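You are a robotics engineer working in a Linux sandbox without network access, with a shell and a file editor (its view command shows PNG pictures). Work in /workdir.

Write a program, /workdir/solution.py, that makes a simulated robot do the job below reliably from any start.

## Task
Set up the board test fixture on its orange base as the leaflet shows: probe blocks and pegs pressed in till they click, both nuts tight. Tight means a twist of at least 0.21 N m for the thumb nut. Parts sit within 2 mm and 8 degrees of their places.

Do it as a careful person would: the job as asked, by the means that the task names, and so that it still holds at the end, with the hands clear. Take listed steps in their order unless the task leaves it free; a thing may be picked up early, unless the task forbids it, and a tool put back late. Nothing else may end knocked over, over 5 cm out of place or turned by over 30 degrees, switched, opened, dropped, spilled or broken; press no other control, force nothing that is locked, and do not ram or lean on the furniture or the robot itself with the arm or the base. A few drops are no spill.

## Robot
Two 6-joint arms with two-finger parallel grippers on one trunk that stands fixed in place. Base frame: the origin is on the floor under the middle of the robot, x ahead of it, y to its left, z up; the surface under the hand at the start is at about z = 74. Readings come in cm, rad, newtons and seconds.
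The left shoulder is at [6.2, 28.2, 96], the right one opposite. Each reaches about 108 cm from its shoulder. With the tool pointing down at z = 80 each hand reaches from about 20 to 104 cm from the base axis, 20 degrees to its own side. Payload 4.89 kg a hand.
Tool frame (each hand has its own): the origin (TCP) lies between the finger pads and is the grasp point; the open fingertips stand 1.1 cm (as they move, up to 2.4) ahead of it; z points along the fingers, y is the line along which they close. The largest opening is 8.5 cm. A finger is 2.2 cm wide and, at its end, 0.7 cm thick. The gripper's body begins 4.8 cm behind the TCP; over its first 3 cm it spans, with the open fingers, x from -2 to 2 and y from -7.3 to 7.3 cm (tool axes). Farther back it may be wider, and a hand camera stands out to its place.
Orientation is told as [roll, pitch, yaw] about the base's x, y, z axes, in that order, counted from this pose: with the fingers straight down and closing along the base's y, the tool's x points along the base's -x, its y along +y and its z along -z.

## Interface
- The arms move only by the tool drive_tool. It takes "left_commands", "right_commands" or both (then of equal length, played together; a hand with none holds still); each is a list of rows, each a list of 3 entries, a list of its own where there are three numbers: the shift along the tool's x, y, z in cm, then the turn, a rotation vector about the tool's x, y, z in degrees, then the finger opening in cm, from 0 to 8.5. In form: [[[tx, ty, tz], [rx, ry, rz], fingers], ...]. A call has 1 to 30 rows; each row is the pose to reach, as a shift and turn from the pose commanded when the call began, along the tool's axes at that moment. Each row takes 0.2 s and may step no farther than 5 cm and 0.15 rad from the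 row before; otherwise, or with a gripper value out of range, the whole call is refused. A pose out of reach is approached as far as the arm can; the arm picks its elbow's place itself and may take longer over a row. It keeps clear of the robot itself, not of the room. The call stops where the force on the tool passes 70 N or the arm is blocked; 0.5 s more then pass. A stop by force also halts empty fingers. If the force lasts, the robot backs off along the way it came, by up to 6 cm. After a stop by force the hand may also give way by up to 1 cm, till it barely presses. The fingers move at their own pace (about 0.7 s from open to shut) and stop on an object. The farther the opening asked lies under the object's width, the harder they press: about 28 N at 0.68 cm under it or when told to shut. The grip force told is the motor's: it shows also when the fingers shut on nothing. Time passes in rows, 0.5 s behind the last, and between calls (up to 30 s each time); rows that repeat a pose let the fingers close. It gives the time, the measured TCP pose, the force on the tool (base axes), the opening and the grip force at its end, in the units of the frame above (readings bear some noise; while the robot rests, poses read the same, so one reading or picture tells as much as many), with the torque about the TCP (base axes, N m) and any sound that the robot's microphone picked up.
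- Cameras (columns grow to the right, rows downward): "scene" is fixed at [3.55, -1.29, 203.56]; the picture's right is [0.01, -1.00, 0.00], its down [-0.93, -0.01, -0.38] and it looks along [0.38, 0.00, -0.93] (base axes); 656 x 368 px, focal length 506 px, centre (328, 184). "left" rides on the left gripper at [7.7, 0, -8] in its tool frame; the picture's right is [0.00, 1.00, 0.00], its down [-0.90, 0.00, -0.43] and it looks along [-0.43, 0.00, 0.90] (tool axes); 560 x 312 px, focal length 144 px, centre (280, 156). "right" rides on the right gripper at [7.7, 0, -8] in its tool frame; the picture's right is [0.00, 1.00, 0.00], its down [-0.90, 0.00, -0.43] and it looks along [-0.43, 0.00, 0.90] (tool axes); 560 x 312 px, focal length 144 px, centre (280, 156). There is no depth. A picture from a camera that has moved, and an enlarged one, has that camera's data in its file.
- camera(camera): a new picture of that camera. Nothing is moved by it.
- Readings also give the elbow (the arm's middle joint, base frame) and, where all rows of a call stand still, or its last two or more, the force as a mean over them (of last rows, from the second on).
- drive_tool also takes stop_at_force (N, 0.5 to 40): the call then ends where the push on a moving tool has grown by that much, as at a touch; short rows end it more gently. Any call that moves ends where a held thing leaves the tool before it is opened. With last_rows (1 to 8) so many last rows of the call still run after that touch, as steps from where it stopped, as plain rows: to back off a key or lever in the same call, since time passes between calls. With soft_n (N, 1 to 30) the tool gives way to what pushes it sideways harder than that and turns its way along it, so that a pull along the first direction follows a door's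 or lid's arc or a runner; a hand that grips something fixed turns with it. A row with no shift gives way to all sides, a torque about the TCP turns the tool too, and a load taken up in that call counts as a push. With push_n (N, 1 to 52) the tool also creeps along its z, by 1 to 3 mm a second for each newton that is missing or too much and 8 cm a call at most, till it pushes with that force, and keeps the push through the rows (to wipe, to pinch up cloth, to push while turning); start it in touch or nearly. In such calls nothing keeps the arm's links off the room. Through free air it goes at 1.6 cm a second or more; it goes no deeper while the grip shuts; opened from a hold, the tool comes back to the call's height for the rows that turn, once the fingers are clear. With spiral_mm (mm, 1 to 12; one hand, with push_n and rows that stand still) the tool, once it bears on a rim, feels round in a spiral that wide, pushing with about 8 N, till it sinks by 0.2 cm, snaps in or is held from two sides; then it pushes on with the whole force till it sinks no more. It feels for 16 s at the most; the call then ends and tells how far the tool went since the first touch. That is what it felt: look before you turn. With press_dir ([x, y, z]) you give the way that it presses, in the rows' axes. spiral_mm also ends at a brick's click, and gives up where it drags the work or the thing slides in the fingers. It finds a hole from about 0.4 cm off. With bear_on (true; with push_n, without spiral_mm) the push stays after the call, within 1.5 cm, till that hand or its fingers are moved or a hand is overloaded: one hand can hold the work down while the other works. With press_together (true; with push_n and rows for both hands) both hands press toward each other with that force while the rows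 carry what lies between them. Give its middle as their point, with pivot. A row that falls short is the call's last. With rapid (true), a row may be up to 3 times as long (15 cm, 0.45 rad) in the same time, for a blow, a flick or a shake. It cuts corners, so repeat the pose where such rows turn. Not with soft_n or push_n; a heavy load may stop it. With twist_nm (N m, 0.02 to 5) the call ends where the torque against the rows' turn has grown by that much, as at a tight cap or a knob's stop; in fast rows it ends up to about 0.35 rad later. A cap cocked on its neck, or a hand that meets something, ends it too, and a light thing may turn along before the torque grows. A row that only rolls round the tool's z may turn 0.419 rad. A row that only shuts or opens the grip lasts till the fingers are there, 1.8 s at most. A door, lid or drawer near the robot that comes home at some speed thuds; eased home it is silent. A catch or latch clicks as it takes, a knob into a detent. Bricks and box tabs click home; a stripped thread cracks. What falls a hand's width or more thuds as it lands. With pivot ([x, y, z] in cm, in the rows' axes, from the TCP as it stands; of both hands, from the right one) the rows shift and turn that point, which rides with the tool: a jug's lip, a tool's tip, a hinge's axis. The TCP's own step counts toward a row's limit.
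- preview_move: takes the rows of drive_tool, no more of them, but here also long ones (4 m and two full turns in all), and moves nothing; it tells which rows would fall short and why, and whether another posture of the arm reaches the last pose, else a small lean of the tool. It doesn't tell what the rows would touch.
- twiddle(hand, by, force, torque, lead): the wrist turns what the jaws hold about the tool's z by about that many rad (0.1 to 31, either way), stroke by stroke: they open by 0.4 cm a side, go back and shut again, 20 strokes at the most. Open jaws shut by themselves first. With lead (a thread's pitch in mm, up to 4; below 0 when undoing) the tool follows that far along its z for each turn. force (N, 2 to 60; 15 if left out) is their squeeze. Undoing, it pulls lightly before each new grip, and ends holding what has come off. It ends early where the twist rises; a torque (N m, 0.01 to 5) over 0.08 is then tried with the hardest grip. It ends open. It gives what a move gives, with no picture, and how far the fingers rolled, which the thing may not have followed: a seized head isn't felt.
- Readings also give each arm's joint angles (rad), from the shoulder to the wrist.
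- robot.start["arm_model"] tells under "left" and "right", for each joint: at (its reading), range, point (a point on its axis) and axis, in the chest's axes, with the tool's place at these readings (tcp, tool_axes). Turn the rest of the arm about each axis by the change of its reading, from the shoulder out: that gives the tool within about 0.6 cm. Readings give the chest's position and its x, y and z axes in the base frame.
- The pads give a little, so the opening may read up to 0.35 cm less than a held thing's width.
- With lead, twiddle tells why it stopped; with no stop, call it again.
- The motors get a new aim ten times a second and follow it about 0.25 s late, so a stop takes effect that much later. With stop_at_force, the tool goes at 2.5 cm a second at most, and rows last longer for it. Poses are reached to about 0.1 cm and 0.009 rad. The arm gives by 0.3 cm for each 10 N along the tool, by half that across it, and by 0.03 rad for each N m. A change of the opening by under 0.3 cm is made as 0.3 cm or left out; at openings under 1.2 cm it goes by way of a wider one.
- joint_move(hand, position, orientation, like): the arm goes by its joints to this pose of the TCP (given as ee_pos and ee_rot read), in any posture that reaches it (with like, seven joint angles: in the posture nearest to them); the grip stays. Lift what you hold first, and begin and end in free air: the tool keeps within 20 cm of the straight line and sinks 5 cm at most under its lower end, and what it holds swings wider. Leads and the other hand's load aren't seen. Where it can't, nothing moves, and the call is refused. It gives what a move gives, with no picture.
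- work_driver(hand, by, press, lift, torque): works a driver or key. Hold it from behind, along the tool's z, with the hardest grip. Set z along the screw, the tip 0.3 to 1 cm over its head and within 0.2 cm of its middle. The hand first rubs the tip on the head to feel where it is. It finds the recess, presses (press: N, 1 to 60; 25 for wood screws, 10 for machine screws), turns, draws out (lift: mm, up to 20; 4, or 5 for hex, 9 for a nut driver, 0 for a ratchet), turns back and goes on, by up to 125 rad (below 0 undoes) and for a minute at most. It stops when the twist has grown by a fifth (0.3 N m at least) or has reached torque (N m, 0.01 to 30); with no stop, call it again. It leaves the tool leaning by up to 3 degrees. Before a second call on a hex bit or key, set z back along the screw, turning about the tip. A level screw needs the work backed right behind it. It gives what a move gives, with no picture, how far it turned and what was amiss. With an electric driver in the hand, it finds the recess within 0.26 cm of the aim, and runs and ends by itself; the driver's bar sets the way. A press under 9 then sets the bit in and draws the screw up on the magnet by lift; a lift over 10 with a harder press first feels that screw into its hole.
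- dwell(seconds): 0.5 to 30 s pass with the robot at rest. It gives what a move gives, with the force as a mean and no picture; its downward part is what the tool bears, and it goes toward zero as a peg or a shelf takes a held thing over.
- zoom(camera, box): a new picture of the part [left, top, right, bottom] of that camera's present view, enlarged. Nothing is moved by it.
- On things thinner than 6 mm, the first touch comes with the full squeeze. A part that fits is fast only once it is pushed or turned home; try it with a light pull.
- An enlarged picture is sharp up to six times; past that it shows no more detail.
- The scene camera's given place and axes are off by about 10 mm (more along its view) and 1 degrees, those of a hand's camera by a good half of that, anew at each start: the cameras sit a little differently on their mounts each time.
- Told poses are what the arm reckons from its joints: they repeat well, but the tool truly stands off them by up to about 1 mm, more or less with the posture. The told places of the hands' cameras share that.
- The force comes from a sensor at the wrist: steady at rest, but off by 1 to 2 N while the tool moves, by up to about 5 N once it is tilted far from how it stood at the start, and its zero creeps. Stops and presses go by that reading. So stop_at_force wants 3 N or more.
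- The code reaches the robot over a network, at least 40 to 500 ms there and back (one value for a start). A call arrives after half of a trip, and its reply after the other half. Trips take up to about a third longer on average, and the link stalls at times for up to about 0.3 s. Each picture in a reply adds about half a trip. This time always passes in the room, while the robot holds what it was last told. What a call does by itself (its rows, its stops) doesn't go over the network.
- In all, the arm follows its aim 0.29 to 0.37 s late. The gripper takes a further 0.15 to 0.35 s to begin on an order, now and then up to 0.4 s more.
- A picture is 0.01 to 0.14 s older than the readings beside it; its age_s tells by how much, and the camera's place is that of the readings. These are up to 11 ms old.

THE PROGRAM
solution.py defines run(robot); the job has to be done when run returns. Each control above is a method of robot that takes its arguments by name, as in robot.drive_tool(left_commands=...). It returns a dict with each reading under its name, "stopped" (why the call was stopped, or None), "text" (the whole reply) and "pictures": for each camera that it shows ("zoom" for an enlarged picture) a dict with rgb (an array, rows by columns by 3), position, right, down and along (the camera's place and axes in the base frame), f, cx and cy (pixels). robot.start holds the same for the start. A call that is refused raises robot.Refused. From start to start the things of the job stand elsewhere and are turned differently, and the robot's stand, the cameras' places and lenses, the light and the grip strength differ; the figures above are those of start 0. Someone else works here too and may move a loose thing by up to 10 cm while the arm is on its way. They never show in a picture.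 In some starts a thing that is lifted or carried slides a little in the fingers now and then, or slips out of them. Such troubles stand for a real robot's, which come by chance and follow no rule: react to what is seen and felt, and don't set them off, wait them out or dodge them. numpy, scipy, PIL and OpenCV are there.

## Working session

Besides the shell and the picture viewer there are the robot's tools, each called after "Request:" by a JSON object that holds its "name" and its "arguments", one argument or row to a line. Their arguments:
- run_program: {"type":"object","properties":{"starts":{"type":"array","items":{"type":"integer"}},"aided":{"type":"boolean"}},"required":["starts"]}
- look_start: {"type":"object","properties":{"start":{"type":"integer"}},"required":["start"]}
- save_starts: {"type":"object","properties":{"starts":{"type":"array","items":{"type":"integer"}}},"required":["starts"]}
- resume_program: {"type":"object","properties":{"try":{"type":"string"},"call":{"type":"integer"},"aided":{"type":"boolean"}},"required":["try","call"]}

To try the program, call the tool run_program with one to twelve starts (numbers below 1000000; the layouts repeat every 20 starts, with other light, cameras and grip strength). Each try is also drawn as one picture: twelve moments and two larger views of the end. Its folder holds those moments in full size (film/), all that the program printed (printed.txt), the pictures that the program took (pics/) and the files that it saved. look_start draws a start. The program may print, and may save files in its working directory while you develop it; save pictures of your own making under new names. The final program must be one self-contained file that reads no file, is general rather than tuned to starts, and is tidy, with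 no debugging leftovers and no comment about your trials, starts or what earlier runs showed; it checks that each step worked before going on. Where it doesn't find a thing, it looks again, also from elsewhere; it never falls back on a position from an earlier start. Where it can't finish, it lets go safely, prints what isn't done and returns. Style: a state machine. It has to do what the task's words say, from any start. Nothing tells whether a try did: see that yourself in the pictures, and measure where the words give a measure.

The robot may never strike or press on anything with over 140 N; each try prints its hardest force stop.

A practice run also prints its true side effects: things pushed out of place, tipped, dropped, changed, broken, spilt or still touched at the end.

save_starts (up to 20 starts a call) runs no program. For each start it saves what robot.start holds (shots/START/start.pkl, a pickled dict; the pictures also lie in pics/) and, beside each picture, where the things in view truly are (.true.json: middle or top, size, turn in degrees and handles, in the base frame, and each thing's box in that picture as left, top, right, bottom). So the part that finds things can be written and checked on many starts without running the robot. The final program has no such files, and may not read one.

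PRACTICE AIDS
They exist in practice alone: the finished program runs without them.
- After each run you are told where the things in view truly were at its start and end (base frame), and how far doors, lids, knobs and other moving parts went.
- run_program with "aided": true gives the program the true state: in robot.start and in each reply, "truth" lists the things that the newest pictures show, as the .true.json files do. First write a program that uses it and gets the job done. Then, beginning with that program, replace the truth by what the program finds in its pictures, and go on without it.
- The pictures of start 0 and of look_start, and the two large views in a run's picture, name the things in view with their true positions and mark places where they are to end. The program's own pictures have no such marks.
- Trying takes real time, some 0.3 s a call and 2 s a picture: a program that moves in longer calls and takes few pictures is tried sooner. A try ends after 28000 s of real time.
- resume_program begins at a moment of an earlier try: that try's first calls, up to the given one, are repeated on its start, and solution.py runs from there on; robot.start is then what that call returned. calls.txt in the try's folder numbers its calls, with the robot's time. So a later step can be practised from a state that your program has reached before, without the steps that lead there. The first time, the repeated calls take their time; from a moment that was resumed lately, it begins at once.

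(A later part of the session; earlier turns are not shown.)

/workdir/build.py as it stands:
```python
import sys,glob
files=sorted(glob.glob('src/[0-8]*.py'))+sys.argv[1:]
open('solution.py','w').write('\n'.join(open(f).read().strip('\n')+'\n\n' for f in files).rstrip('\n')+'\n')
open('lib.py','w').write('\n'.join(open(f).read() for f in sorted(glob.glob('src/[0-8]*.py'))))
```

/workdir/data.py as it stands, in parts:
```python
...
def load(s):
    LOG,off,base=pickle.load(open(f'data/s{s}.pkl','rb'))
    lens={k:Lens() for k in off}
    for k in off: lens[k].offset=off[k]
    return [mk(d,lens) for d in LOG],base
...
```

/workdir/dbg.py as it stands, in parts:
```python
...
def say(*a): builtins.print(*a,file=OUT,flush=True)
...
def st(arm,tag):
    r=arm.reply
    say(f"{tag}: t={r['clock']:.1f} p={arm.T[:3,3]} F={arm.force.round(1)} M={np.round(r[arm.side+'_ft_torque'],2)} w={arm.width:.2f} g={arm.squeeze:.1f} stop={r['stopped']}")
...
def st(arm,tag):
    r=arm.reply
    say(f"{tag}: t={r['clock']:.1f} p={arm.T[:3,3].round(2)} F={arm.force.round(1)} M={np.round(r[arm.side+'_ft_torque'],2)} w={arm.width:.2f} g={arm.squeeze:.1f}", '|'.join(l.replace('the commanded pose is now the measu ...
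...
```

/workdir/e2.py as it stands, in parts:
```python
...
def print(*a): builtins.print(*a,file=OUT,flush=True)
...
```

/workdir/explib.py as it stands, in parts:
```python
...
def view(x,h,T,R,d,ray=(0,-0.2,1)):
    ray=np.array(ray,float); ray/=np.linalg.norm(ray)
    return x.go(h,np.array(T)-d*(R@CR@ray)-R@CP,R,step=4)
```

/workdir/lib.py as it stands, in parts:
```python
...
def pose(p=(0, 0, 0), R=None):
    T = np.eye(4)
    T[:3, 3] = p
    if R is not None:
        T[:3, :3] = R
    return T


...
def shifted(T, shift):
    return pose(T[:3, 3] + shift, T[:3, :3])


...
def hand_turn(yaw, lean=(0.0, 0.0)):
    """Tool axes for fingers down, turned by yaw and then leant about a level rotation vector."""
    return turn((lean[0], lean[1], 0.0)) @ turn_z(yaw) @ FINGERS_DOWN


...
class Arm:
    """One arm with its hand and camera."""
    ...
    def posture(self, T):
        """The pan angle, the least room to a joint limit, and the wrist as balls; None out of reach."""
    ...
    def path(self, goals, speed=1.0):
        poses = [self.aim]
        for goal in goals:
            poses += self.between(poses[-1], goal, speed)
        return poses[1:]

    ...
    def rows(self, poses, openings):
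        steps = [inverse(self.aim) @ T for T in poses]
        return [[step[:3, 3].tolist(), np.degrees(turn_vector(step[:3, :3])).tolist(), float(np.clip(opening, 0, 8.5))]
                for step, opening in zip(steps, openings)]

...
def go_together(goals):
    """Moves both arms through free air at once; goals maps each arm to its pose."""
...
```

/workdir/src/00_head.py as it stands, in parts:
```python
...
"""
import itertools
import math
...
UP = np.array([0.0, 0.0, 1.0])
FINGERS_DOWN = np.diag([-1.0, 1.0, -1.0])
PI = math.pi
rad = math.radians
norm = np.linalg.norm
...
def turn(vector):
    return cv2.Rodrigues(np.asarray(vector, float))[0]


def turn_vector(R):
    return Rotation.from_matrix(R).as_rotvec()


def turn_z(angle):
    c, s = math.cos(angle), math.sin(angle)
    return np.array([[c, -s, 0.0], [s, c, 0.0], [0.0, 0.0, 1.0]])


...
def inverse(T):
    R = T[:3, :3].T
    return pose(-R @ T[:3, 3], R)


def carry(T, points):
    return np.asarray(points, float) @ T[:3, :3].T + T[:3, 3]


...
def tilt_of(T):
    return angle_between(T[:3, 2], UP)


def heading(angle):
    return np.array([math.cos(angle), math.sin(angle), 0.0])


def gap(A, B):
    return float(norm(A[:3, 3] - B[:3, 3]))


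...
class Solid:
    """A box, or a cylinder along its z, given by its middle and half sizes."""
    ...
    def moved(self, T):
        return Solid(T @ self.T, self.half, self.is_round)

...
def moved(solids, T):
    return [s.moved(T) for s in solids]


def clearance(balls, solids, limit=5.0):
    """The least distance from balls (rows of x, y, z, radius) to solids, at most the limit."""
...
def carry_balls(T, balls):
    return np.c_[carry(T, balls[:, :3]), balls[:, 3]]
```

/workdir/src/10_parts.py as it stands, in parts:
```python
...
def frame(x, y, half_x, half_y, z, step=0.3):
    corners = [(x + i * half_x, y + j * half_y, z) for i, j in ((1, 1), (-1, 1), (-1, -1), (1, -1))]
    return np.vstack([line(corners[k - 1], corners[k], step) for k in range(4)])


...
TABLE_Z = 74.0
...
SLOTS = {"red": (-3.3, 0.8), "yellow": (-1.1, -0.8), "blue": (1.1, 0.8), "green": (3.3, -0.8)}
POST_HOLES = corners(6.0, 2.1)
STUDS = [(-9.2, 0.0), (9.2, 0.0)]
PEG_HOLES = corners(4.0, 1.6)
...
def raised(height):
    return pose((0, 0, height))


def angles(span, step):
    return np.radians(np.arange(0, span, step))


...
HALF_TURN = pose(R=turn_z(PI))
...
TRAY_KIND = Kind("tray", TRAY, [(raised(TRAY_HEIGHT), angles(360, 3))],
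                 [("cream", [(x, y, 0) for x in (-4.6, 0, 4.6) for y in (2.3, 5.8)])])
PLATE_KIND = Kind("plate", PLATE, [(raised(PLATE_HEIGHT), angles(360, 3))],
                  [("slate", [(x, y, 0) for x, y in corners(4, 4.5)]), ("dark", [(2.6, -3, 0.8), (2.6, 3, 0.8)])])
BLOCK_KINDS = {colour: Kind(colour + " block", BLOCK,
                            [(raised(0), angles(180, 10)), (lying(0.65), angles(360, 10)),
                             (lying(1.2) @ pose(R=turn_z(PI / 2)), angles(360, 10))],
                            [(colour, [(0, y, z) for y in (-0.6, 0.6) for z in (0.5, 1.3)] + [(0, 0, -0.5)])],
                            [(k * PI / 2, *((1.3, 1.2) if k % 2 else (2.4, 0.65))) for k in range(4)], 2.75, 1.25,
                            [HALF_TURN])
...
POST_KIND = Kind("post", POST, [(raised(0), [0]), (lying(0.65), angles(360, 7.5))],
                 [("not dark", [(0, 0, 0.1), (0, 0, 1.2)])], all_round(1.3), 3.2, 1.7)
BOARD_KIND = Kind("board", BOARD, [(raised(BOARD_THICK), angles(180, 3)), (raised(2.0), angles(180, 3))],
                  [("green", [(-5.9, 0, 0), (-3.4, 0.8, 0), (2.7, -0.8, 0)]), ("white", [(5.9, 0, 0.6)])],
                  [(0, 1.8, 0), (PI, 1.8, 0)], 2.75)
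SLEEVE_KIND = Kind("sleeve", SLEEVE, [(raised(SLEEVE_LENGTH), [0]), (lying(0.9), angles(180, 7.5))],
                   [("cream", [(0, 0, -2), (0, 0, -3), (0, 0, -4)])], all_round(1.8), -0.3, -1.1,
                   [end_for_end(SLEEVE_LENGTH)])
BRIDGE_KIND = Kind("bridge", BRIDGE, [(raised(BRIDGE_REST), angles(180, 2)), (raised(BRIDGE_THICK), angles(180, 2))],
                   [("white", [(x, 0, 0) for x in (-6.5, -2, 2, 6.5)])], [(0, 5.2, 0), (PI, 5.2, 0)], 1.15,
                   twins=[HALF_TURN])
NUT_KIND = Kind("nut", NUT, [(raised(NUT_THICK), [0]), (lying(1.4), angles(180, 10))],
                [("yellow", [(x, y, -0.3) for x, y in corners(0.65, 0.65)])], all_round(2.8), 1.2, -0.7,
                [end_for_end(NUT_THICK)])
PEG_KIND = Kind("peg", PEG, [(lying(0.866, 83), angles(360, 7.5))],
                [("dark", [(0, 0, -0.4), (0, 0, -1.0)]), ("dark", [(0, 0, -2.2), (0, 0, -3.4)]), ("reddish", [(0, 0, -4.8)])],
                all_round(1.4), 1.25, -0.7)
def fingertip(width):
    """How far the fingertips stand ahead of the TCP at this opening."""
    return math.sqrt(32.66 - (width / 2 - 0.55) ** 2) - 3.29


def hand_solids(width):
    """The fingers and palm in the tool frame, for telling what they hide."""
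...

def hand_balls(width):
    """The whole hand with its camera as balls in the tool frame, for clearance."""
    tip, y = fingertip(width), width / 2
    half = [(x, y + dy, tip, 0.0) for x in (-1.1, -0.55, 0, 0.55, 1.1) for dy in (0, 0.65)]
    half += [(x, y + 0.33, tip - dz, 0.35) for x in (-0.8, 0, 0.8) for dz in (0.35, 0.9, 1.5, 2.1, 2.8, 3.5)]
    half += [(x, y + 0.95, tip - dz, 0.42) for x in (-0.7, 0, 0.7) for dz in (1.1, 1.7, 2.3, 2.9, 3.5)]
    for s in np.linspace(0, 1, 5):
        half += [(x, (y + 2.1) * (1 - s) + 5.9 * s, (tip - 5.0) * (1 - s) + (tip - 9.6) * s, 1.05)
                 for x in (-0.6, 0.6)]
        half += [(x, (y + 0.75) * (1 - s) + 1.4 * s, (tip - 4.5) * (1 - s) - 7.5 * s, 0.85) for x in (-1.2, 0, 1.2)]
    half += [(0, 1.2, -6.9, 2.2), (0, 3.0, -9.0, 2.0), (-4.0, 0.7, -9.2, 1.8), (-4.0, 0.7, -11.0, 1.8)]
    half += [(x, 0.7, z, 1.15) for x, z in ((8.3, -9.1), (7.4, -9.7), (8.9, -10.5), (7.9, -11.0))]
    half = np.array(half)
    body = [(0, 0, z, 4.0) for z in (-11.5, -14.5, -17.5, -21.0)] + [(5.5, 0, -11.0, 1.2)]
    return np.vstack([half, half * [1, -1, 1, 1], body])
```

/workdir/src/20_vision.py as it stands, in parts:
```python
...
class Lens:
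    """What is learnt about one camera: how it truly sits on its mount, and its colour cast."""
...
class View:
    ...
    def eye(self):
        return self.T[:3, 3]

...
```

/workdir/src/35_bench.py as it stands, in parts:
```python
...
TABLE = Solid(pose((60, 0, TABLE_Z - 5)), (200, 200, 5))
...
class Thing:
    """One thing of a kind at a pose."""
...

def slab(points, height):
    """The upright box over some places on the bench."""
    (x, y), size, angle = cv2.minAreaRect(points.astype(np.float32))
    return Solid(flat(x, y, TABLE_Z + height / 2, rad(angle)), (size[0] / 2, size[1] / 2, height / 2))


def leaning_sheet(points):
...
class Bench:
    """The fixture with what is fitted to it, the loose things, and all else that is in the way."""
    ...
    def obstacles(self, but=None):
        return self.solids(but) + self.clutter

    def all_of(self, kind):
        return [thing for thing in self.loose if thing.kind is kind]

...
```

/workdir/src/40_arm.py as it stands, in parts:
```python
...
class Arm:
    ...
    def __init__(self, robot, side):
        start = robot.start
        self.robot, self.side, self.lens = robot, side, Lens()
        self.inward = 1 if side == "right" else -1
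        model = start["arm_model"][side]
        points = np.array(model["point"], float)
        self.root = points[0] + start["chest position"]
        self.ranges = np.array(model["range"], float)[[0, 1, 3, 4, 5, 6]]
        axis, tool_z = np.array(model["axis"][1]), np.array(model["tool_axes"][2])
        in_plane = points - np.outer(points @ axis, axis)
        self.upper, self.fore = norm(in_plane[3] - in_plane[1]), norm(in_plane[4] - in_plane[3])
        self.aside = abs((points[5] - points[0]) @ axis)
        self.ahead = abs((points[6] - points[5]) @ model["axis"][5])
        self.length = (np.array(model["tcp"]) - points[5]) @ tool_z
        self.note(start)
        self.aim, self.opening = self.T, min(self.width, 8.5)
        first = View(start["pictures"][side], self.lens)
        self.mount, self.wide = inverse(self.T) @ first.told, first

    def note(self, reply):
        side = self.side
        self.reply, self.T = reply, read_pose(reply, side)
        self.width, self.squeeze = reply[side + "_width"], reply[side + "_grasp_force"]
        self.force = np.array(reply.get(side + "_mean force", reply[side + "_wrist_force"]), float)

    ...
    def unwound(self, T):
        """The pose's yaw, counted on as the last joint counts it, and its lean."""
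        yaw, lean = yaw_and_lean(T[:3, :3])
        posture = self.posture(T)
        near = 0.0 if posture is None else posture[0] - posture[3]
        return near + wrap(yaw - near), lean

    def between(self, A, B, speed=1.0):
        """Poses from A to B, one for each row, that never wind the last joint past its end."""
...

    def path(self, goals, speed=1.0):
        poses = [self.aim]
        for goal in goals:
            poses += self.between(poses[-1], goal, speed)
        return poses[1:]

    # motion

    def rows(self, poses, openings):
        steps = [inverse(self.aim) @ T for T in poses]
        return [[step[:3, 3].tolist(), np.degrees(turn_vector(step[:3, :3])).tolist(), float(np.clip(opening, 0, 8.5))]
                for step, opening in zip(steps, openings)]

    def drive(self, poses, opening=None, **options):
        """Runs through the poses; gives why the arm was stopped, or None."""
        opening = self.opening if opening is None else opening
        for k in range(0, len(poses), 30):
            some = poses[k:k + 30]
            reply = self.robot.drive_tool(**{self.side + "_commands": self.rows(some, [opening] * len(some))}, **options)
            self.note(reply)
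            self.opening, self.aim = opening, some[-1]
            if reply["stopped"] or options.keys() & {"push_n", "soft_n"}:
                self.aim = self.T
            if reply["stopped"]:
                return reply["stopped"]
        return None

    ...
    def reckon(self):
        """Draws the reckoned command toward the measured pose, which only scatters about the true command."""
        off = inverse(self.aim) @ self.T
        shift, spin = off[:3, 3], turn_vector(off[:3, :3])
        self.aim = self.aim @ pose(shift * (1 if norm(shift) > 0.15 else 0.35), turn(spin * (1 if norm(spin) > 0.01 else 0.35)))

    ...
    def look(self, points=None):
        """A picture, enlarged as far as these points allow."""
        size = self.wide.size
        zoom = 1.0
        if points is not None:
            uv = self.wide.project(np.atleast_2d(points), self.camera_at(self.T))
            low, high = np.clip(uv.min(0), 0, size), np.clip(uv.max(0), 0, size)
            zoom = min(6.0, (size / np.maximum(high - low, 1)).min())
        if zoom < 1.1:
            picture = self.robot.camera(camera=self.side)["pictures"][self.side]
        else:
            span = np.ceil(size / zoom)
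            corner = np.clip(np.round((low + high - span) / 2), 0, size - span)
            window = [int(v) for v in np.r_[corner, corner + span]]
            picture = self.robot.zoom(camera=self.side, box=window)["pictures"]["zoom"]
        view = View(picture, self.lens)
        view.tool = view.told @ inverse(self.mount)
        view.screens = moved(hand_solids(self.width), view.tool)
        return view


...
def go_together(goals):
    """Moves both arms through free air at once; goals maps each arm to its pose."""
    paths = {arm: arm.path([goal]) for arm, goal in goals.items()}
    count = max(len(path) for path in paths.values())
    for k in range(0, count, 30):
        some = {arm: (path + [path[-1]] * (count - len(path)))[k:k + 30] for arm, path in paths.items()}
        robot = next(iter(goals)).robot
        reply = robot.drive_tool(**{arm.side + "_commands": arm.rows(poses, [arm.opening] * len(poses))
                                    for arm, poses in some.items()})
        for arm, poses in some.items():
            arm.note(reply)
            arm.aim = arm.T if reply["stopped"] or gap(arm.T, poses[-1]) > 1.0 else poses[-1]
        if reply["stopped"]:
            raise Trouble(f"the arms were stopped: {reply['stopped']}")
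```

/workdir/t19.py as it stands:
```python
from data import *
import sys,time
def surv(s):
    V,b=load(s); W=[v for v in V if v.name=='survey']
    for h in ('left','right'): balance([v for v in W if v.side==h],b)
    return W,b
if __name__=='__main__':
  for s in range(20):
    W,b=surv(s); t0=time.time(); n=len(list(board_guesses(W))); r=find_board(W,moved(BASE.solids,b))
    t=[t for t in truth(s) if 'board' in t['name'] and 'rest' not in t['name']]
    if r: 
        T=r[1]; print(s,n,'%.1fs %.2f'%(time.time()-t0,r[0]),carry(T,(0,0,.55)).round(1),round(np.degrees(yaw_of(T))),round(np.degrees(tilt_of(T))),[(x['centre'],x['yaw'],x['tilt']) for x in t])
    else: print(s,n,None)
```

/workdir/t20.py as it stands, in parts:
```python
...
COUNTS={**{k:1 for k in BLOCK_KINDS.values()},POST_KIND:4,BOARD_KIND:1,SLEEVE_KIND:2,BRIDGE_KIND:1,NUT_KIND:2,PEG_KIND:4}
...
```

View /workdir/v/c.png

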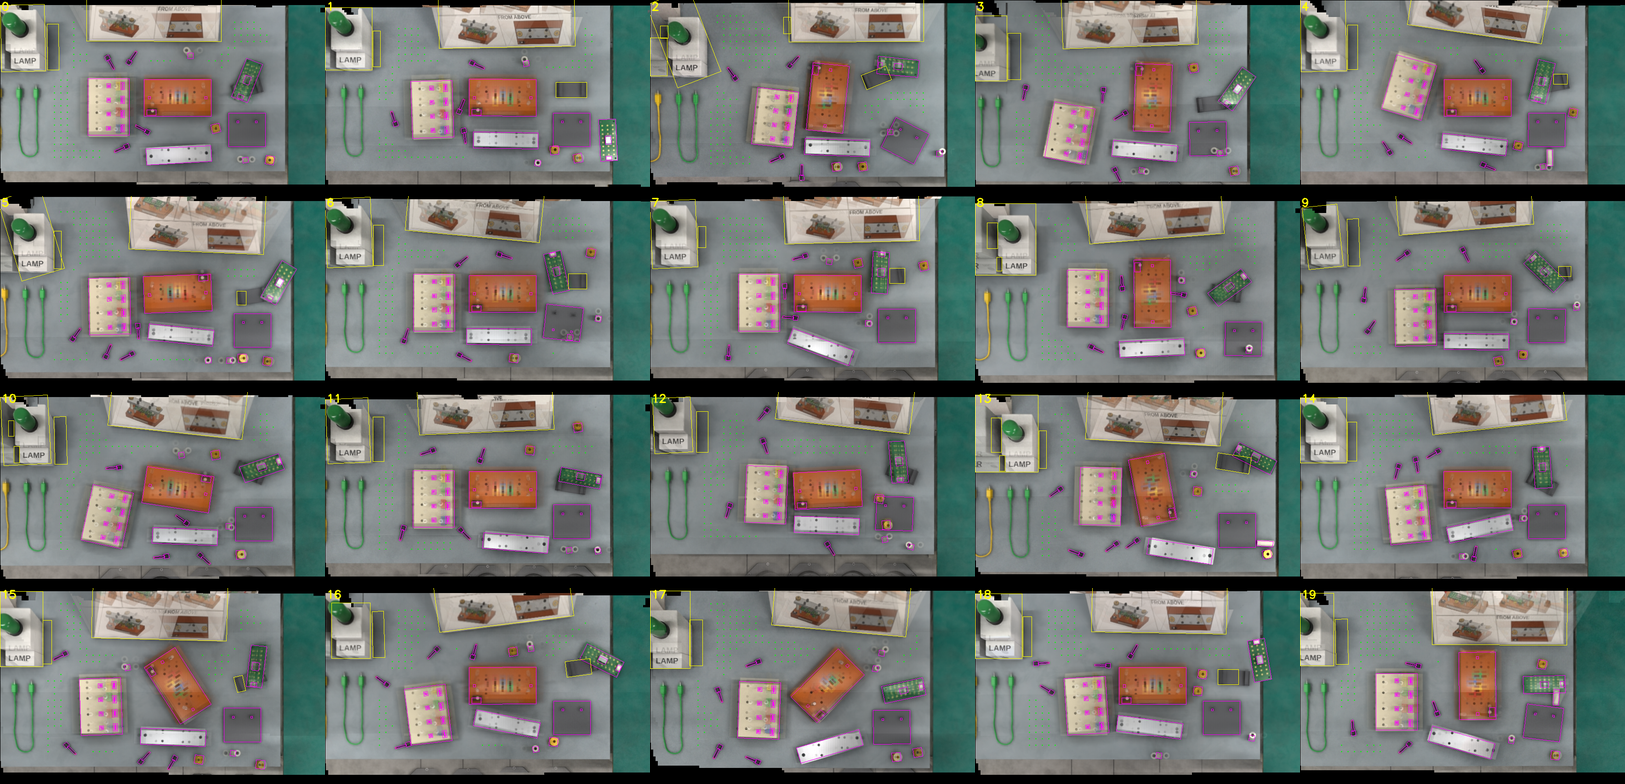

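```bash
cd /workdir
cut -c1-230 runs/015_start0/log.txt | tail -22; cut -c1-200 runs/016_start0/log.txt | head -12; cat runs/008_start0/log.txt | cut -c1-160 | sed -n 1,26p
cat > x9.py <<'E'
def go(robot):
    L,R=Arm(robot,'left'),Arm(robot,'right')
    go_together({L:pose((55,10,100),hand_turn(0)),R:pose((38,-50,104),hand_turn(0))})
    st(R,'park')
    for p,yaw,lean in (((40,0,76),0,(0,-0.8)),((38,0,76),0,(0,-0.8)),((38,-10,76),0,(0,-0.8)),((36,10,76),1.5,(0,0)),((45,-25,76),0,(0.8,0)),((45,-30,76),0,(-0.8,0)),((95,-30,76),0,(0,0)),((60,0,76),3.1,(0,0)),((80,0,76),0,(0,0.8))):
        T=pose(p,hand_turn(yaw,lean)); path=L.path([shifted(T,(0,0,15)),T]); path=path[::-1][::max(1,math.ceil(len(path)/30))][::-1]
        r=robot.preview_move(left_commands=L.rows(path,[3]*len(path)))
        po=L.posture(T)
        say(p,yaw,lean,T[:3,2],None if po is None else (round(po[1],2),po[2][0]),{k:v for k,v in r.items() if not k.startswith(('left_','right_','chest'))})
E
python build.py dbg.py x9.py
```

```text
twiddle: t=587.0 p=[ 63.68 -11.17  86.02] F=[ 0.1 -0.1  0.3] M=[-0.02  0.    0.01] w=4.12 g=0.0 fingers rolled: 14.992|strokes: 7
[0.017, 0.002, 0.705] {'stopped': None, 'clock': 587.0, 'fingers rolled': 14.992, 'strokes': 7, 'pictures': {}}
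[ 63.64  -11.17   84.909] yaw 0.00 tilt 0.00 0.7837837837837838
twiddle: t=616.8 p=[ 63.59 -11.17  85.85] F=[-0.4 -0.   0.3] M=[-0.02 -0.03  0.01] w=4.12 g=0.0 fingers rolled: 4.398|strokes: 4|stopped: the twist at the wrist rose to the torque asked for
[-0.002, -0.002, -0.621] {'stopped': 'the twist at the wrist rose to the torque asked for', 'clock': 616.8, 'fingers rolled': 4.398, 'strokes': 4, 'pictures': {}}
[ 63.64  -11.17   84.927] yaw 0.00 tilt 0.00 0.5675675675675675
grip: t=620.4 p=[ 63.59 -11.18  85.85] F=[-0.1 -0.3  0.6] M=[ 0.12  0.06 -0.09] w=2.72 g=27.7 
0.015 -0.007: t=621.9 p=[ 63.59 -11.19  85.85] F=[ 0.1 -0.2  0.5] M=[0.02 0.04 0.1 ] w=2.72 g=27.6 
0.030 -0.023: t=623.2 p=[ 63.59 -11.19  85.85] F=[-0.2  0.1  0.6] M=[ 0.11 -0.04  0.09] w=2.72 g=27.7 
0.045 -0.039: t=624.8 p=[ 63.59 -11.19  85.85] F=[-0.3  0.2  0.9] M=[ 0.1  -0.05  0.1 ] w=2.68 g=27.9 
0.060 -0.053: t=626.2 p=[ 63.59 -11.19  85.85] F=[-0.6  0.3  1. ] M=[ 0.1  -0.07  0.14] w=2.68 g=27.9 
0.075 -0.067: t=627.6 p=[ 63.59 -11.19  85.84] F=[-0.4  0.2  1. ] M=[-0.05  0.01  0.17] w=2.68 g=28.2 
0.090 -0.082: t=629.0 p=[ 63.59 -11.19  85.84] F=[-0.3  0.1  1.1] M=[0.   0.07 0.22] w=2.72 g=28.0 
0.105 -0.094: t=630.4 p=[ 63.59 -11.19  85.84] F=[-0.3  0.1  1.2] M=[-0.15 -0.08  0.26] w=2.72 g=27.8 
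0.120 -0.108: t=631.8 p=[ 63.59 -11.19  85.84] F=[-0.3  0.1  1. ] M=[0.03 0.01 0.27] w=2.72 g=27.6 
0.135 -0.127: t=633.2 p=[ 63.59 -11.19  85.84] F=[-0.4  0.2  1. ] M=[ 0.05 -0.12  0.29] w=2.72 g=28.1 
0.150 -0.138: t=634.6 p=[ 63.59 -11.19  85.84] F=[-0.4  0.2  1.1] M=[-0.11  0.01  0.29] w=2.72 g=27.5 
0.165 -0.157: t=636.1 p=[ 63.59 -11.19  85.84] F=[-0.2 -0.1  1. ] M=[ 0.06 -0.06  0.3 ] w=2.72 g=28.4 
twiddle 0.3: t=654.1 p=[ 63.6  -11.19  85.86] F=[-0.6  0.2  1. ] M=[-0.05 -0.04  0.02] w=4.12 g=0.0 fingers rolled: 0.0|strokes: 2|stopped: the twist at the wrist rose to the torque asked for
[0.0, 0.0, -0.127]
[63.74  -1.965 83.4  ] yaw -90.54 tilt 0.00 0.7321428571428571
twiddle 0.36: t=674.2 p=[ 63.58 -11.12  85.82] F=[-0.1 -0.   0.5] M=[0.04 0.   0.  ] w=4.16 g=0.0 fingers rolled: 0.995|strokes: 2
[0.002, 0.0, -1.005]
[63.746 -1.959 83.4  ] yaw -90.55 tilt 0.00 0.7857142857142857
twiddle 0.44: t=686.2 p=[ 63.6  -11.15  85.94] F=[-0.6  0.2 -0.8] M=[-0.02 -0.06  0.01] w=4.16 g=0.1 fingers rolled: 0.995|strokes: 1
[0.0, 0.002, -0.997]
[63.719 -1.979 83.4  ] yaw -90.54 tilt 0.00 0.6964285714285714
twiddle 0.55: t=699.2 p=[ 63.61 -11.16  85.84] F=[-0.2 -0.1  0.6] M=[ 0.02 -0.05  0.02] w=4.16 g=0.1 fingers rolled: 0.995|strokes: 1
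[-0.002, 0.002, -0.996]
[63.737 -1.938 83.4  ] yaw -90.49 tilt 0.00 0.6964285714285714
base [63.761 -2.    77.353] yaw -89.98 tilt 0.00
blue fit [53.854 15.978 77.9  ] yaw -89.92 tilt 0.00 1.0
at: t=7.0 p=[53.86 15.99 80.69] F=[0.  0.1 0.3] M=[-0.02 -0.01  0.03] w=3.80 g=0.0 stop=None
grip: t=8.4 p=[53.86 16.   80.67] F=[-0.2 -0.1  0.2] M=[ 0.01 -0.05  0.03] w=2.41 g=28.0 stop=None
  gripped [53.854 15.955 77.9  ] yaw -90.08 tilt 0.00 0.9375
lift: t=10.0 p=[53.82 16.01 82.59] F=[-0.5 -0.5 -0.2] M=[ 0.06 -0.07  0.01] w=2.41 g=27.5 stop=None
  base [63.735 -1.95  77.353] yaw -89.96 tilt 0.00 0.8679245283018868
  held [64.586 -3.002 78.95 ] yaw -90.00 tilt 0.00 0.9375 pred [64.584 -3.025 78.95 ] yaw -90.08 tilt 0.00
  base [63.747 -1.964 77.353] yaw -89.67 tilt 0.00 0.9259259259259259
  aim [64.557 -3.037 80.123]
  h0.8: t=17.6 p=[64.59 -2.98 80.88] F=[-0.2 -0.2  0.3] M=[ 0.   -0.04  0.03] w=2.41 g=27.3 stop=None
   TEXT left joints allow a turn about the tool's z of: [1.92, -4.014]
  h0.5: t=19.0 p=[64.6  -3.07 80.72] F=[-0.1 -2.6  3.3] M=[-0.06  0.02  0.01] w=2.41 g=27.8 stop=None
   TEXT left joints allow a turn about the tool's z of: [1.92, -4.014]
  h0.3: t=20.4 p=[64.58 -3.07 80.68] F=[-1.9 -2.4  5.5] M=[-0.08  0.03  0.02] w=2.41 g=28.4 stop=None
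   TEXT left joints allow a turn about the tool's z of: [1.92, -4.014]
  h0.15: t=21.8 p=[64.55 -3.07 80.63] F=[-2.5 -2.   7.5] M=[-0.03  0.02  0.02] w=2.41 g=27.9 stop=None
   TEXT left joints allow a turn about the tool's z of: [1.92, -4.014]
  h0: t=23.2 p=[64.54 -3.08 80.41] F=[-1.6 -2.3  6.2] M=[-0.08 -0.01  0.04] w=2.41 g=27.4 stop=None
   TEXT left joints allow a turn about the tool's z of: [1.92, -4.014]
  h-0.15: t=24.6 p=[64.54 -3.08 80.37] F=[-1.8 -2.   7.9] M=[-0.03 -0.02  0.04] w=2.41 g=28.4 stop=None
   TEXT left joints allow a turn about the tool's z of: [1.92, -4.014]
  h-0.3: t=26.1 p=[64.54 -3.09 80.29] F=[-2.3 -1.6 10. ] M=[-0.05 -0.01  0.04] w=2.41 g=27.8 stop=None
   TEXT left joints allow a turn about the tool's z of: [1.92, -4.014]
  h-0.45: t=27.5 p=[64.54 -3.07 80.24] F=[-2.8 -1.3 12.1] M=[0.   0.07 0.03] w=2.41 g=28.2 stop=None
   TEXT left joints allow a turn about the tool's z of: [1.92, -4.014]
```

Request:
{"name": "run_program", "arguments": {
  "starts": [0]
}}

```text
start 0: the program ran to its end; ended at 3 s after 10 calls; force stops 0; side effects: none; picture: runs/018_start0/film.png
truly, at the start (base frame, cm): fixture base middle [63.7, -2.0, 79.6], turned -90.0 degrees; support post middle [53.8, 20.5, 79.0], turned -90.0 degrees; support post middle [58.4, 20.5, 79.0], turned -90.0 degrees; support post middle [63.0, 20.5, 79.0], turned -90.0 degrees; support post middle [67.6, 20.5, 79.0], turned -90.0 degrees; main board middle [69.5, -24.6, 76.4], turned 158.0 degrees; pressure bridge middle [44.9, -2.3, 76.3], turned -87.0 degrees; spacer sleeve middle [77.4, -6.2, 76.6], turned -59.0 degrees; spacer sleeve middle [43.4, -24.1, 76.6], turned 101.0 degrees; blue probe block middle [53.8, 16.0, 78.7], turned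 -90.0 degrees; red probe block middle [58.4, 16.0, 78.7], turned -90.0 degrees; green probe block middle [63.0, 16.0, 78.7], turned -90.0 degrees; yellow probe block middle [67.6, 16.0, 78.7], turned -90.0 degrees; pressure peg middle [53.5, 9.5, 74.6], turned 61.0 degrees; pressure peg middle [47.1, 16.4, 74.6], turned 114.0 degrees; pressure peg middle [75.2, 20.0, 74.6], turned -150.0 degrees
truly, at the end (base frame, cm): fixture base middle [63.7, -2.0, 79.6], turned -90.0 degrees; support post middle [53.8, 20.5, 79.0], turned -90.0 degrees; support post middle [58.4, 20.5, 79.0], turned -90.0 degrees; support post middle [63.0, 20.5, 79.0], turned -90.0 degrees; support post middle [67.6, 20.5, 79.0], turned -90.0 degrees; main board middle [69.5, -24.6, 76.4], turned 158.0 degrees; pressure bridge middle [44.9, -2.3, 76.3], turned -87.0 degrees; spacer sleeve middle [77.4, -6.2, 76.6], turned -59.0 degrees; spacer sleeve middle [43.4, -24.1, 76.6], turned 101.0 degrees; blue probe block middle [53.8, 16.0, 78.7], turned -90.0 degrees; red probe block middle [58.4, 16.0, 78.7], turned -90.0 degrees; green probe block middle [63.0, 16.0, 78.7], turned -90.0 degrees; yellow probe block middle [67.6, 16.0, 78.7], turned -90.0 degrees; pressure peg middle [53.5, 9.5, 74.6], turned 61.0 degrees; pressure peg middle [47.1, 16.4, 74.6], turned 114.0 degrees; pressure peg middle [75.2, 20.0, 74.6], turned -150.0 degrees
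```

```bash
cd /workdir && cut -c1-700 runs/018_start0/log.txt
```

```text
park: t=2.2 p=[ 37.97 -49.95 103.99] F=[-0.2  0.6  1.2] M=[-0.08 -0.01  0.  ] w=8.52 g=0.0 
(40, 0, 76) 0 (0, -0.8) [ 0.717  0.    -0.697] (np.float64(0.62), array([22.636,  0.   , 92.864,  5.2  ])) {'stopped': None, 'text': 'every row is in reach', 'every row is in reach': '', 'pictures': {}}
(38, 0, 76) 0 (0, -0.8) [ 0.717  0.    -0.697] (np.float64(0.6), array([20.636,  0.   , 92.864,  5.2  ])) {'stopped': None, 'text': 'every row is in reach', 'every row is in reach': '', 'pictures': {}}
(38, -10, 76) 0 (0, -0.8) [ 0.717  0.    -0.697] (np.float64(0.86), array([ 20.636, -10.   ,  92.864,   5.2  ])) {'stopped': None, 'text': 'every row is in reach', 'every row is in reach': '', 'pictures': {}}
(36, 10, 76) 1.5 (0, 0) [ 0.  0. -1.] (np.float64(0.52), array([ 36.   ,  10.   , 100.205,   5.2  ])) {'stopped': None, 'text': 'every row is in reach', 'every row is in reach': '', 'pictures': {}}
(45, -25, 76) 0 (0.8, 0) [ 0.     0.717 -0.697] None {'stopped': None, 'text': 'left hand would fall short: row 9, 10, 11, 12, 13 (row 9: joint 3 at its end (1 is at the shoulder); short by 4.2 cm and 0.087 rad; no clear posture reaches the last pose from here; it does with the tool turned by [-0.524, 0.0, 0.0] rad about the base axes)', 'left hand would fall short': 'row 9, 10, 11, 12, 13 (row 9: joint 3 at its end (1 is at the shoulder); short by 4.2 cm and 0.087 rad; no clear posture reaches the last pose from here; it does with the tool turned by [-0.524, 0.0, 0.0] rad about the base axes)', 'pictures': {}}
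(45, -30, 76) 0 (-0.8, 0) [ 0.    -0.717 -0.697] (np.float64(0.84), array([ 45.   , -12.636,  92.864,   5.2  ])) {'stopped': None, 'text': 'every row is in reach', 'every row is in reach': '', 'pictures': {}}
(95, -30, 76) 0 (0, 0) [ 0.  0. -1.] None {'stopped': None, 'text': 'left hand would fall short: row 8, 9, 10, 11, 12, 13, 14, 15, 16, 17 (row 8: joint 3 at its end (1 is at the shoulder); short by 3.5 cm and 0.0 rad; no clear posture reaches the last pose from here)', 'left hand would fall short': 'row 8, 9, 10, 11, 12, 13, 14, 15, 16, 17 (row 8: joint 3 at its end (1 is at the shoulder); short by 3.5 cm and 0.0 rad; no clear posture reaches the last pose from here)', 'pictures': {}}
(60, 0, 76) 3.1 (0, 0) [ 0.  0. -1.] (np.float64(0.33), array([ 60.   ,   0.   , 100.205,   5.2  ])) {'stopped': None, 'text': 'left hand would fall short: row 23, 24, 25, 26, 27 (row 23: joint 6 at its end (1 is at the shoulder); short by 0.1 cm and 0.506 rad; another posture of the arm reaches the last pose)', 'left hand would fall short': 'row 23, 24, 25, 26, 27 (row 23: joint 6 at its end (1 is at the shoulder); short by 0.1 cm and 0.506 rad; another posture of the arm reaches the last pose)', 'pictures': {}}
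(80, 0, 76) 0 (0, 0.8) [-0.717  0.    -0.697] None {'stopped': None, 'text': 'left hand would fall short: row 5, 6, 7, 8, 9, 10, 11 (row 5: joint 3 at its end (1 is at the shoulder); short by 0.7 cm and 0.017 rad; no clear posture reaches the last pose from here)', 'left hand would fall short': 'row 5, 6, 7, 8, 9, 10, 11 (row 5: joint 3 at its end (1 is at the shoulder); short by 0.7 cm and 0.017 rad; no clear posture reaches the last pose from here)', 'pictures': {}}
```

```bash
cd /workdir && python - <<'E'
p='src/35_bench.py'; s=open(p).read()
s=s.replace('''def slab(points, height):
    """The upright box over some places on the bench."""
    (x, y), size, angle = cv2.minAreaRect(points.astype(np.float32))
    return''','''def slab(points, height):
    """The upright box over some places on the bench."""
    (x, y), size, angle = cv2.minAreaRect(points.astype(np.float32))
    if np.prod(np.ptp(points, axis=0)) < 1.2 * np.prod(size):
        (x, y), size, angle = (points.min(0) + points.max(0)) / 2, np.ptp(points, axis=0), 0
    return''')
open(p,'w').write(s)
p='src/40_arm.py'; s=open(p).read()
s=s.replace('''        for k in range(0, len(poses), 30):
            some = poses[k:k + 30]
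            reply = self.robot.drive_tool(**{self.side + "_commands": self.rows(some, [opening] * len(some))}, **options)
''','''        while poses:
            some = list(itertools.takewhile(lambda T: norm(turn_vector(self.aim[:3, :3].T @ T[:3, :3])) < 2.7, poses[:30]))
            poses = poses[len(some):]
            reply = self.robot.drive_tool(**{self.side + "_commands": self.rows(some, opening)}, **options)
''')
s=s.replace('''    def rows(self, poses, openings):
        steps = [inverse(self.aim) @ T for T in poses]
        return [[step[:3, 3].tolist(), np.degrees(turn_vector(step[:3, :3])).tolist(), float(np.clip(opening, 0, 8.5))]
                for step, opening in zip(steps, openings)]
''','''    def rows(self, poses, opening):
        steps = [inverse(self.aim) @ T for T in poses]
        return [[step[:3, 3].tolist(), np.degrees(turn_vector(step[:3, :3])).tolist(), float(np.clip(opening, 0, 8.5))]
                for step in steps]
''')
s=s.replace('''    def path(self, goals, speed=1.0):
        poses = [self.aim]
        for goal in goals:
            poses += self.between(poses[-1], goal, speed)
        return poses[1:]
''','''    def path(self, goals, speed=1.0):
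        """The rows' poses through the goals, with a pause at each corner."""
        poses = [self.aim]
        for goal in goals:
            poses += self.between(poses[-1], goal, speed) + [goal]
        return poses[1:-1]
''')
s=s.replace('''    for k in range(0, count, 30):
        some = {arm: (path + [path[-1]] * (count - len(path)))[k:k + 30] for arm, path in paths.items()}
        robot = next(iter(goals)).robot
        reply = robot.drive_tool(**{arm.side + "_commands": arm.rows(poses, [arm.opening] * len(poses))
                                    for arm, poses in some.items()})
        for arm, poses in some.items():
            arm.note(reply)
            arm.aim = arm.T if reply["stopped"] or gap(arm.T, poses[-1]) > 1.0 else poses[-1]
''','''    for k in range(0, count, 20):
        some = {arm: (path + [path[-1]] * (count - len(path)))[k:k + 20] for arm, path in paths.items()}
        robot = next(iter(goals)).robot
        reply = robot.drive_tool(**{arm.side + "_commands": arm.rows(poses, arm.opening) for arm, poses in some.items()})
        for arm, poses in some.items():
            arm.note(reply)
            arm.aim = arm.T if reply["stopped"] else poses[-1]
            arm.reckon()
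''')
s=s.replace('''        self.robot, self.side, self.lens = robot, side, Lens()
''','''        self.robot, self.side, self.lens = robot, side, Lens()
        self.load = None  # the held part, at its pose in the tool frame
''')
s=s.replace('''        view.screens = moved(hand_solids(self.width), view.tool)
''','''        view.screens = moved(hand_solids(self.width), view.tool)
        view.load = moved(self.load.solids, view.tool) if self.load else []
''')
open(p,'w').write(s)
E
cat > src/45_plan.py <<'E'

# ---------------------------------------------------------------- planning

AMPLE = 0.6  # clearance beyond which more is no better
HOVER = 3.6  # how far behind the grip the hand stops to look


class Seat:
    """Where a part goes. The part meets it at entry above its place, and may be let go slack above it."""

    def __init__(self, T, floor, entry=0.0, slack=0.0, final=False):
        self.T, self.floor, self.entry, self.slack, self.final = T, floor, entry, slack, final


class Grip:
    """A way to take a thing that rests at T: G is the tool's pose in the thing's frame."""

    def __init__(self, thing, T, G, width, tilt):
        self.thing, self.T, self.G, self.width, self.tilt = thing, T, G, width, tilt
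        self.tool = T @ G
        self.arm, self.opening, self.cost = None, None, 0.0


def lies(kind, T):
    return kind.waist is not None and tilt_of(T) > rad(35)


def grips(thing):
    """The grips that suit how a thing rests: from above, or with a corner of the pads where it lies."""
    kind = thing.kind
    for T in [thing.T @ twin for twin in kind.twins if twin is not HALF_TURN]:
        if not lies(kind, T):
            for roll, width, _ in kind.grips:
                yield Grip(thing, T, pose((0, 0, kind.grip_z), turn_z(roll) @ FINGERS_DOWN), width, 0.0)
            continue
        if kind.is_round:
            T = T @ pose(R=turn_z(math.atan2(T[2, 1], T[2, 0])))
        for (roll, width, depth), side, tilt in itertools.product(kind.grips, (1, -1), angles(150, 15)[2:]):
            down = -side * heading(roll)
            R = turn_z(roll) @ FINGERS_DOWN @ turn((0, side * tilt, 0))
            if -T[2, :3] @ down > 0.98 * math.sin(tilt_of(T)) and -T[2, :3] @ R[:, 2] > 0.45:
                edge = R[:, 0] * (1 if R[:, 0] @ down >= 0 else -1)
                slant, depth = max(abs(tilt - PI / 2), 0.01), depth - 0.12
                along = math.copysign(1, edge[2]) * min(1.1, depth / math.tan(2 * slant))
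                for shift in (0, -0.7, 0.7) if slant < 0.1 else (0,):
                    corner = depth * down + (kind.waist + along + shift) * UP
                    yield Grip(thing, T, pose(corner - 1.1 * edge - fingertip(width) * R[:, 2], R), width, tilt)


def lowest(T, balls):
    return float((carry(T, balls[:, :3])[:, 2] - balls[:, 3]).min())


class Planner:
    """Finds grips, placings and routes that keep the hand and arm clear of what is on the bench."""

    def __init__(self, obstacles):
        self.obstacles, self.known = obstacles, {}

    def remembered(self, key, T, work):
        key = (key, np.round(T + 1e-4, 2).tobytes())
        if key not in self.known:
            self.known[key] = work()
        return self.known[key]

    def room(self, T, *openings):
        """The hand's clearance at a pose; the table counts only where it is touched."""
        def work():
            balls = np.vstack([hand_balls(opening) for opening in openings])
            if lowest(T, balls) < TABLE_Z + 0.05:
                return -1.0
            return clearance(carry_balls(T, balls), self.obstacles, AMPLE)
        return self.remembered(openings, T, work)

    def ease(self, arm, T):
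        """The room to the nearest joint limit; below 0 where the arm can't be there."""
        def work():
            posture = arm.posture(T)
            if posture is None or clearance(posture[2], self.obstacles + [TABLE], 1.0) < 0.5:
                return -1.0
            return posture[1] - 0.05
        return self.remembered(arm.side, T, work)

    def strain(self, arm, T, rise):
        """The cost of working at a pose and of rising from it; infinite where the arm can't."""
        ease = min(self.ease(arm, T), self.ease(arm, shifted(T, rise * UP)))
        return math.inf if ease < 0 else 2 * max(0.0, 0.35 - ease)

    def route(self, arm, start, goal, balls, margin=1.0):
        """Corners of the lowest clear way up, across and down; None if there is none."""
        for z in max(start[2, 3], goal[2, 3]) + np.r_[0:9:1.0, 9:30:3.0]:
            ends = [shifted(T, (z - T[2, 3]) * UP) for T in (start, goal)]
            poses = [ends[0]] + arm.between(*ends, speed=0.4)
            if all(lowest(T, balls) > TABLE_Z + margin and clearance(carry_balls(T, balls), self.obstacles, margin) >= margin
                   for T in poses) and all(self.ease(arm, T) > -0.03 for T in poses[::-2]):
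                return [T for T, end in zip(ends, (start, goal)) if gap(T, end) > 0.05] + [goal]
        return None

    def picks(self, thing, arms):
        """The grips that an arm can take, the best first."""
        found = []
        for grip in grips(thing):
            for play in (1.2, 0.7) if grip.width < 4 else (2.2, 1.2):
                room = self.room(grip.tool, grip.width + play, grip.width)
                if room > 0.25 or (room > 0.05 and play < 1):
                    break
            hover = grip.tool @ raised(-HOVER)
            if room < 0.05 or self.room(hover, grip.width + play) < 0.05:
                continue
            for arm in arms:
                taken = copy.copy(grip)
                taken.arm, taken.opening = arm, grip.width + play
                taken.cost = (4 * (AMPLE - room) + 0.6 * (play < 1) + 0.3 * (grip.tool[2, 0] < -0.1)
                              + self.strain(arm, grip.tool, 9) + self.strain(arm, hover, 0) + 0.005 * gap(arm.T, grip.tool)
                              + 0.1 * abs(arm.unwound(grip.tool)[0] - arm.unwound(arm.T)[0]))
                if taken.cost < math.inf:
                    found.append(taken)
        return sorted(found, key=lambda one: one.cost)

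    def placings(self, arm, start, load, width, seats):
        """For a part held at load: cost, seat, the tool's pose with the part home, and how far short it stays."""
        kind, G = load.kind, inverse(load.T)
        ways = [pose(R=turn_z(a)) for a in angles(360, 15)] if kind.is_round else kind.twins
        fingers, found = hand_balls(width), []
        for seat in seats:
            for way in ways if tilt_of(seat.T) < 0.1 else [np.eye(4)]:
                tool = seat.T @ way @ G
                short = max(0.0, seat.floor + 0.12 - lowest(tool, fingers))
                low = shifted(tool, short * UP)
                if short <= seat.slack + 1e-6 and tool[2, 2] < -0.45:
                    cost = self.strain(arm, low, seat.entry + 3)
                    room = self.room(low, width, width + 0.8) if cost < math.inf else -1.0
                    if room > 0.05:
                        cost += 4 * (AMPLE - room) + 0.1 * abs(arm.unwound(tool)[0] - arm.unwound(start)[0])
                        found.append((cost + 0.3 * (tool[2, 0] < -0.1), seat, tool, short))
        return sorted(found, key=lambda one: one[0])
E
sed -i 's/^import itertools/import copy\nimport enum\nimport functools\nimport itertools/' src/00_head.py
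sed -i 's/^def hand_balls(width):/@functools.lru_cache(None)\ndef hand_balls(width):/' src/10_parts.py
python build.py
cat > t25.py <<'E'
from t20 import *
KINDS={k.name:k for k in [TRAY_KIND,PLATE_KIND,*COUNTS]}
def bench(s):
    d=pickle.load(open(f'data/b{s}.pkl','rb')); B=Bench(d['base'])
    B.loose=[Thing(KINDS[n],T,sc) for n,T,sc in d['loose']]; B.clutter=[Solid(T,h) for T,h in d['clutter']]; B.free_spots=d['free']; return B
def arms(s):
    class F: start=pickle.load(open(f'shots/{s}/start.pkl','rb'))
    return [Arm(F,h) for h in ('left','right')]
SEQ=[(BLOCK_KINDS[c],(*SLOTS[c],0),0,.9,0) for c in SLOTS]+[(POST_KIND,(*p,0),0,1.15,0.4) for p in POST_HOLES]+[(BOARD_KIND,(0,0,2.6),2.6,1,0)]+[(SLEEVE_KIND,(*p,5.2),0,8,0) for p in STUDS]+[(BRIDGE_KIND,(0,0,6.2),0,2.8,0)]+[(NUT_KIND,(*p,7.6),6.2,1.8,0) for p in STUDS]+[(PEG_KIND,(*p,7.6),6.2,3.6,2.0) for p in PEG_HOLES]
if __name__=='__main__':
 for s in map(int,sys.argv[1:]):
    B=bench(s); A=arms(s); out=[]; t0=time.time()
    for kind,p,floor,entry,slack in SEQ:
        seat=Seat(B.base@pose(p),B.base[2,3]+floor,entry,slack,True)
        th=B.all_of(kind)[0]; P=Planner(B.obstacles(th)); picks=P.picks(th,A); best=None
        for g in picks[:30]:
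            if best and g.cost>best[0]: break
            pl=P.placings(g.arm,g.tool,Thing(kind,inverse(g.G)),g.width,[seat])
            if pl:
                c=g.cost+pl[0][0]+(1.5*abs(g.tilt-PI/4) if g.tilt else 0)
                if best is None or c<best[0]: best=(c,g,pl[0])
        if best: 
            c,g,pl=best; load=Thing(kind,inverse(g.G))
            r=P.route(g.arm,shifted(g.tool,(0,0,1.5)),shifted(pl[2],(0,0,entry+0.8)),np.vstack([hand_balls(g.width),load.balls()]))
            out.append(f"{kind.name[:3]}{g.arm.side[0].upper()}{np.degrees(g.tilt):.0f}:{P.room(g.tool,g.opening,g.width):.2f}{'n' if g.opening-g.width<1 else ''}{'' if r else 'NOROUTE'}" if g.tilt or c>2.2 or not r else '.')
        else: out.append(f"{kind.name[:3]}:RELAY({' '.join('%.0f/%.2f'%(np.degrees(g.tilt),P.room(g.tool,g.opening,g.width)) for g in picks[:2])})")
        B.loose.remove(th); B.fitted.append(Thing(kind,pose(p)))
    print(s,'%.0fs'%(time.time()-t0),' '.join(out),flush=True)
E
(OMP_NUM_THREADS=1 python t25.py 0 1 2 3 4 5 6 7 8 9 > /tmp/a.txt 2>&1 &  OMP_NUM_THREADS=1 python t25.py 10 11 12 13 14 15 16 17 18 19 > /tmp/b.txt 2>&1; wait); cat /tmp/a.txt /tmp/b.txt
```

```text
0 4s redL0:0.36n yelL0:0.36n bluL0:0.36 . . . . . . . . . . . pegR45:0.60 peg:RELAY(120/0.60 105/0.60) pegL45:0.60 pegL60:0.11n
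1 3s redL0:0.36n yelL0:0.36n bluL0:0.36 greL0:0.36 . . . . . . . . . nutR0:0.46 pegL60:0.60 pegL60:0.60 pegR60:0.11n peg:RELAY()
2 4s redL0:0.36n yelL0:0.36n bluL0:0.36 greL0:0.36 . . . . . . . . . . pegL45:0.60 pegR45:0.60 peg:RELAY(135/0.60 105/0.59) pegL30:0.60
3 3s redL0:0.36n yelL0:0.36n bluL0:0.36 greL0:0.36 . . . . . . . . . . pegL30:0.60 peg:RELAY(120/0.60 105/0.60) pegL45:0.60 peg:RELAY(105/0.60 90/0.60)
4 4s redL0:0.36n yelL0:0.36n . greL0:0.36 . . . . . . sleR45:0.60 . . . peg:RELAY(90/0.60 105/0.60) pegL45:0.60 pegR30:0.60 pegL45:0.60
5 4s redL0:0.36n yelL0:0.36n bluL0:0.36 greL0:0.36 . . . . . . . . . . pegL45:0.60 pegR45:0.60 pegL60:0.60 peg:RELAY()
6 4s redL0:0.36n yelL0:0.36n bluL0:0.36 greL0:0.36 . . . . . . . . . . peg:RELAY(90/0.60 90/0.60) pegR45:0.60 pegL45:0.60 pegL45:0.60
7 4s redL0:0.36n yelL0:0.36n bluL0:0.36 greL0:0.36 . . . . boaR0:0.06n . . . . . pegR45:0.60 peg:RELAY() pegL60:0.60 peg:RELAY()
8 3s redL0:0.36n yelL0:0.36n bluL0:0.36 greL0:0.36 . . . . . . . . . . pegL45:0.60 peg:RELAY(90/0.37 90/0.37) pegR30:0.60 peg:RELAY(105/0.38 105/0.38)
9 4s redL0:0.36n yelL0:0.36n bluL0:0.36 greL0:0.36 . . . . . . . . . . peg:RELAY(75/0.60 60/0.60) pegR30:0.60 pegL45:0.60 pegR60:0.60NOROUTE
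10 5s redL0:0.36n yelL0:0.36n bluR0:0.36 greL0:0.36 . . . . . . . . . . pegR45:0.60 pegR60:0.60 pegR30:0.60 pegR30:0.60
11 4s redL0:0.36n yelL0:0.36n bluL0:0.36 greL0:0.36 . . . . . . . . . . peg:RELAY(105/0.60 90/0.60) pegL60:0.08n pegL45:0.60 peg:RELAY(90/0.60 135/0.60)
12 4s redL0:0.36n yelL0:0.36n bluL0:0.36 greL0:0.36 . . . . . . . . nutR0:0.24n nutR0:0.24n peg:RELAY(135/0.58 135/0.58) pegL60:0.60 pegR60:0.60 pegR45:0.60
13 3s redL0:0.36n yelL0:0.36n bluL0:0.36 greL0:0.36 . . . . boaR0:0.12n . sleR45:0.35 . . . pegL45:0.60 peg:RELAY(60/0.60 75/0.60) pegL45:0.60 peg:RELAY(75/0.60 75/0.60)
14 4s redL0:0.36n yelL0:0.26 bluL0:0.36 greL0:0.36 . . . . . . . . . . pegL45:0.60 pegR45:0.60 pegL60:0.60 pegR30:0.60
15 4s redL0:0.36n yelL0:0.36n bluL0:0.36 greL0:0.36 . . . . . . . . . . pegR45:0.60 pegL45:0.60 peg:RELAY(90/0.60 75/0.60) pegR45:0.60
16 4s redL0:0.36n yelL0:0.36n bluL0:0.36 greL0:0.36 . . . . . . . . . . pegL45:0.60 peg:RELAY() pegR45:0.55 pegR60:0.42
17 4s redL0:0.36n yelL0:0.36n bluL0:0.36 greL0:0.36 . . . . . . . . . . pegR45:0.60 peg:RELAY(60/0.60 75/0.60) pegL45:0.60 pegL30:0.60
18 3s redL0:0.36n yelL0:0.36n bluL0:0.36 greL0:0.36 . . . . . . . . . . peg:RELAY(90/0.60 90/0.60) pegL60:0.40 peg:RELAY(135/0.47 105/0.46) peg:RELAY(75/0.60 75/0.60)
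19 3s redL0:0.36n yelL0:0.36n bluL0:0.36 greL0:0.36 . . . . . . sleR45:0.60 . . . pegL30:0.60 peg:RELAY() pegR60:0.35 pegR30:0.60
```

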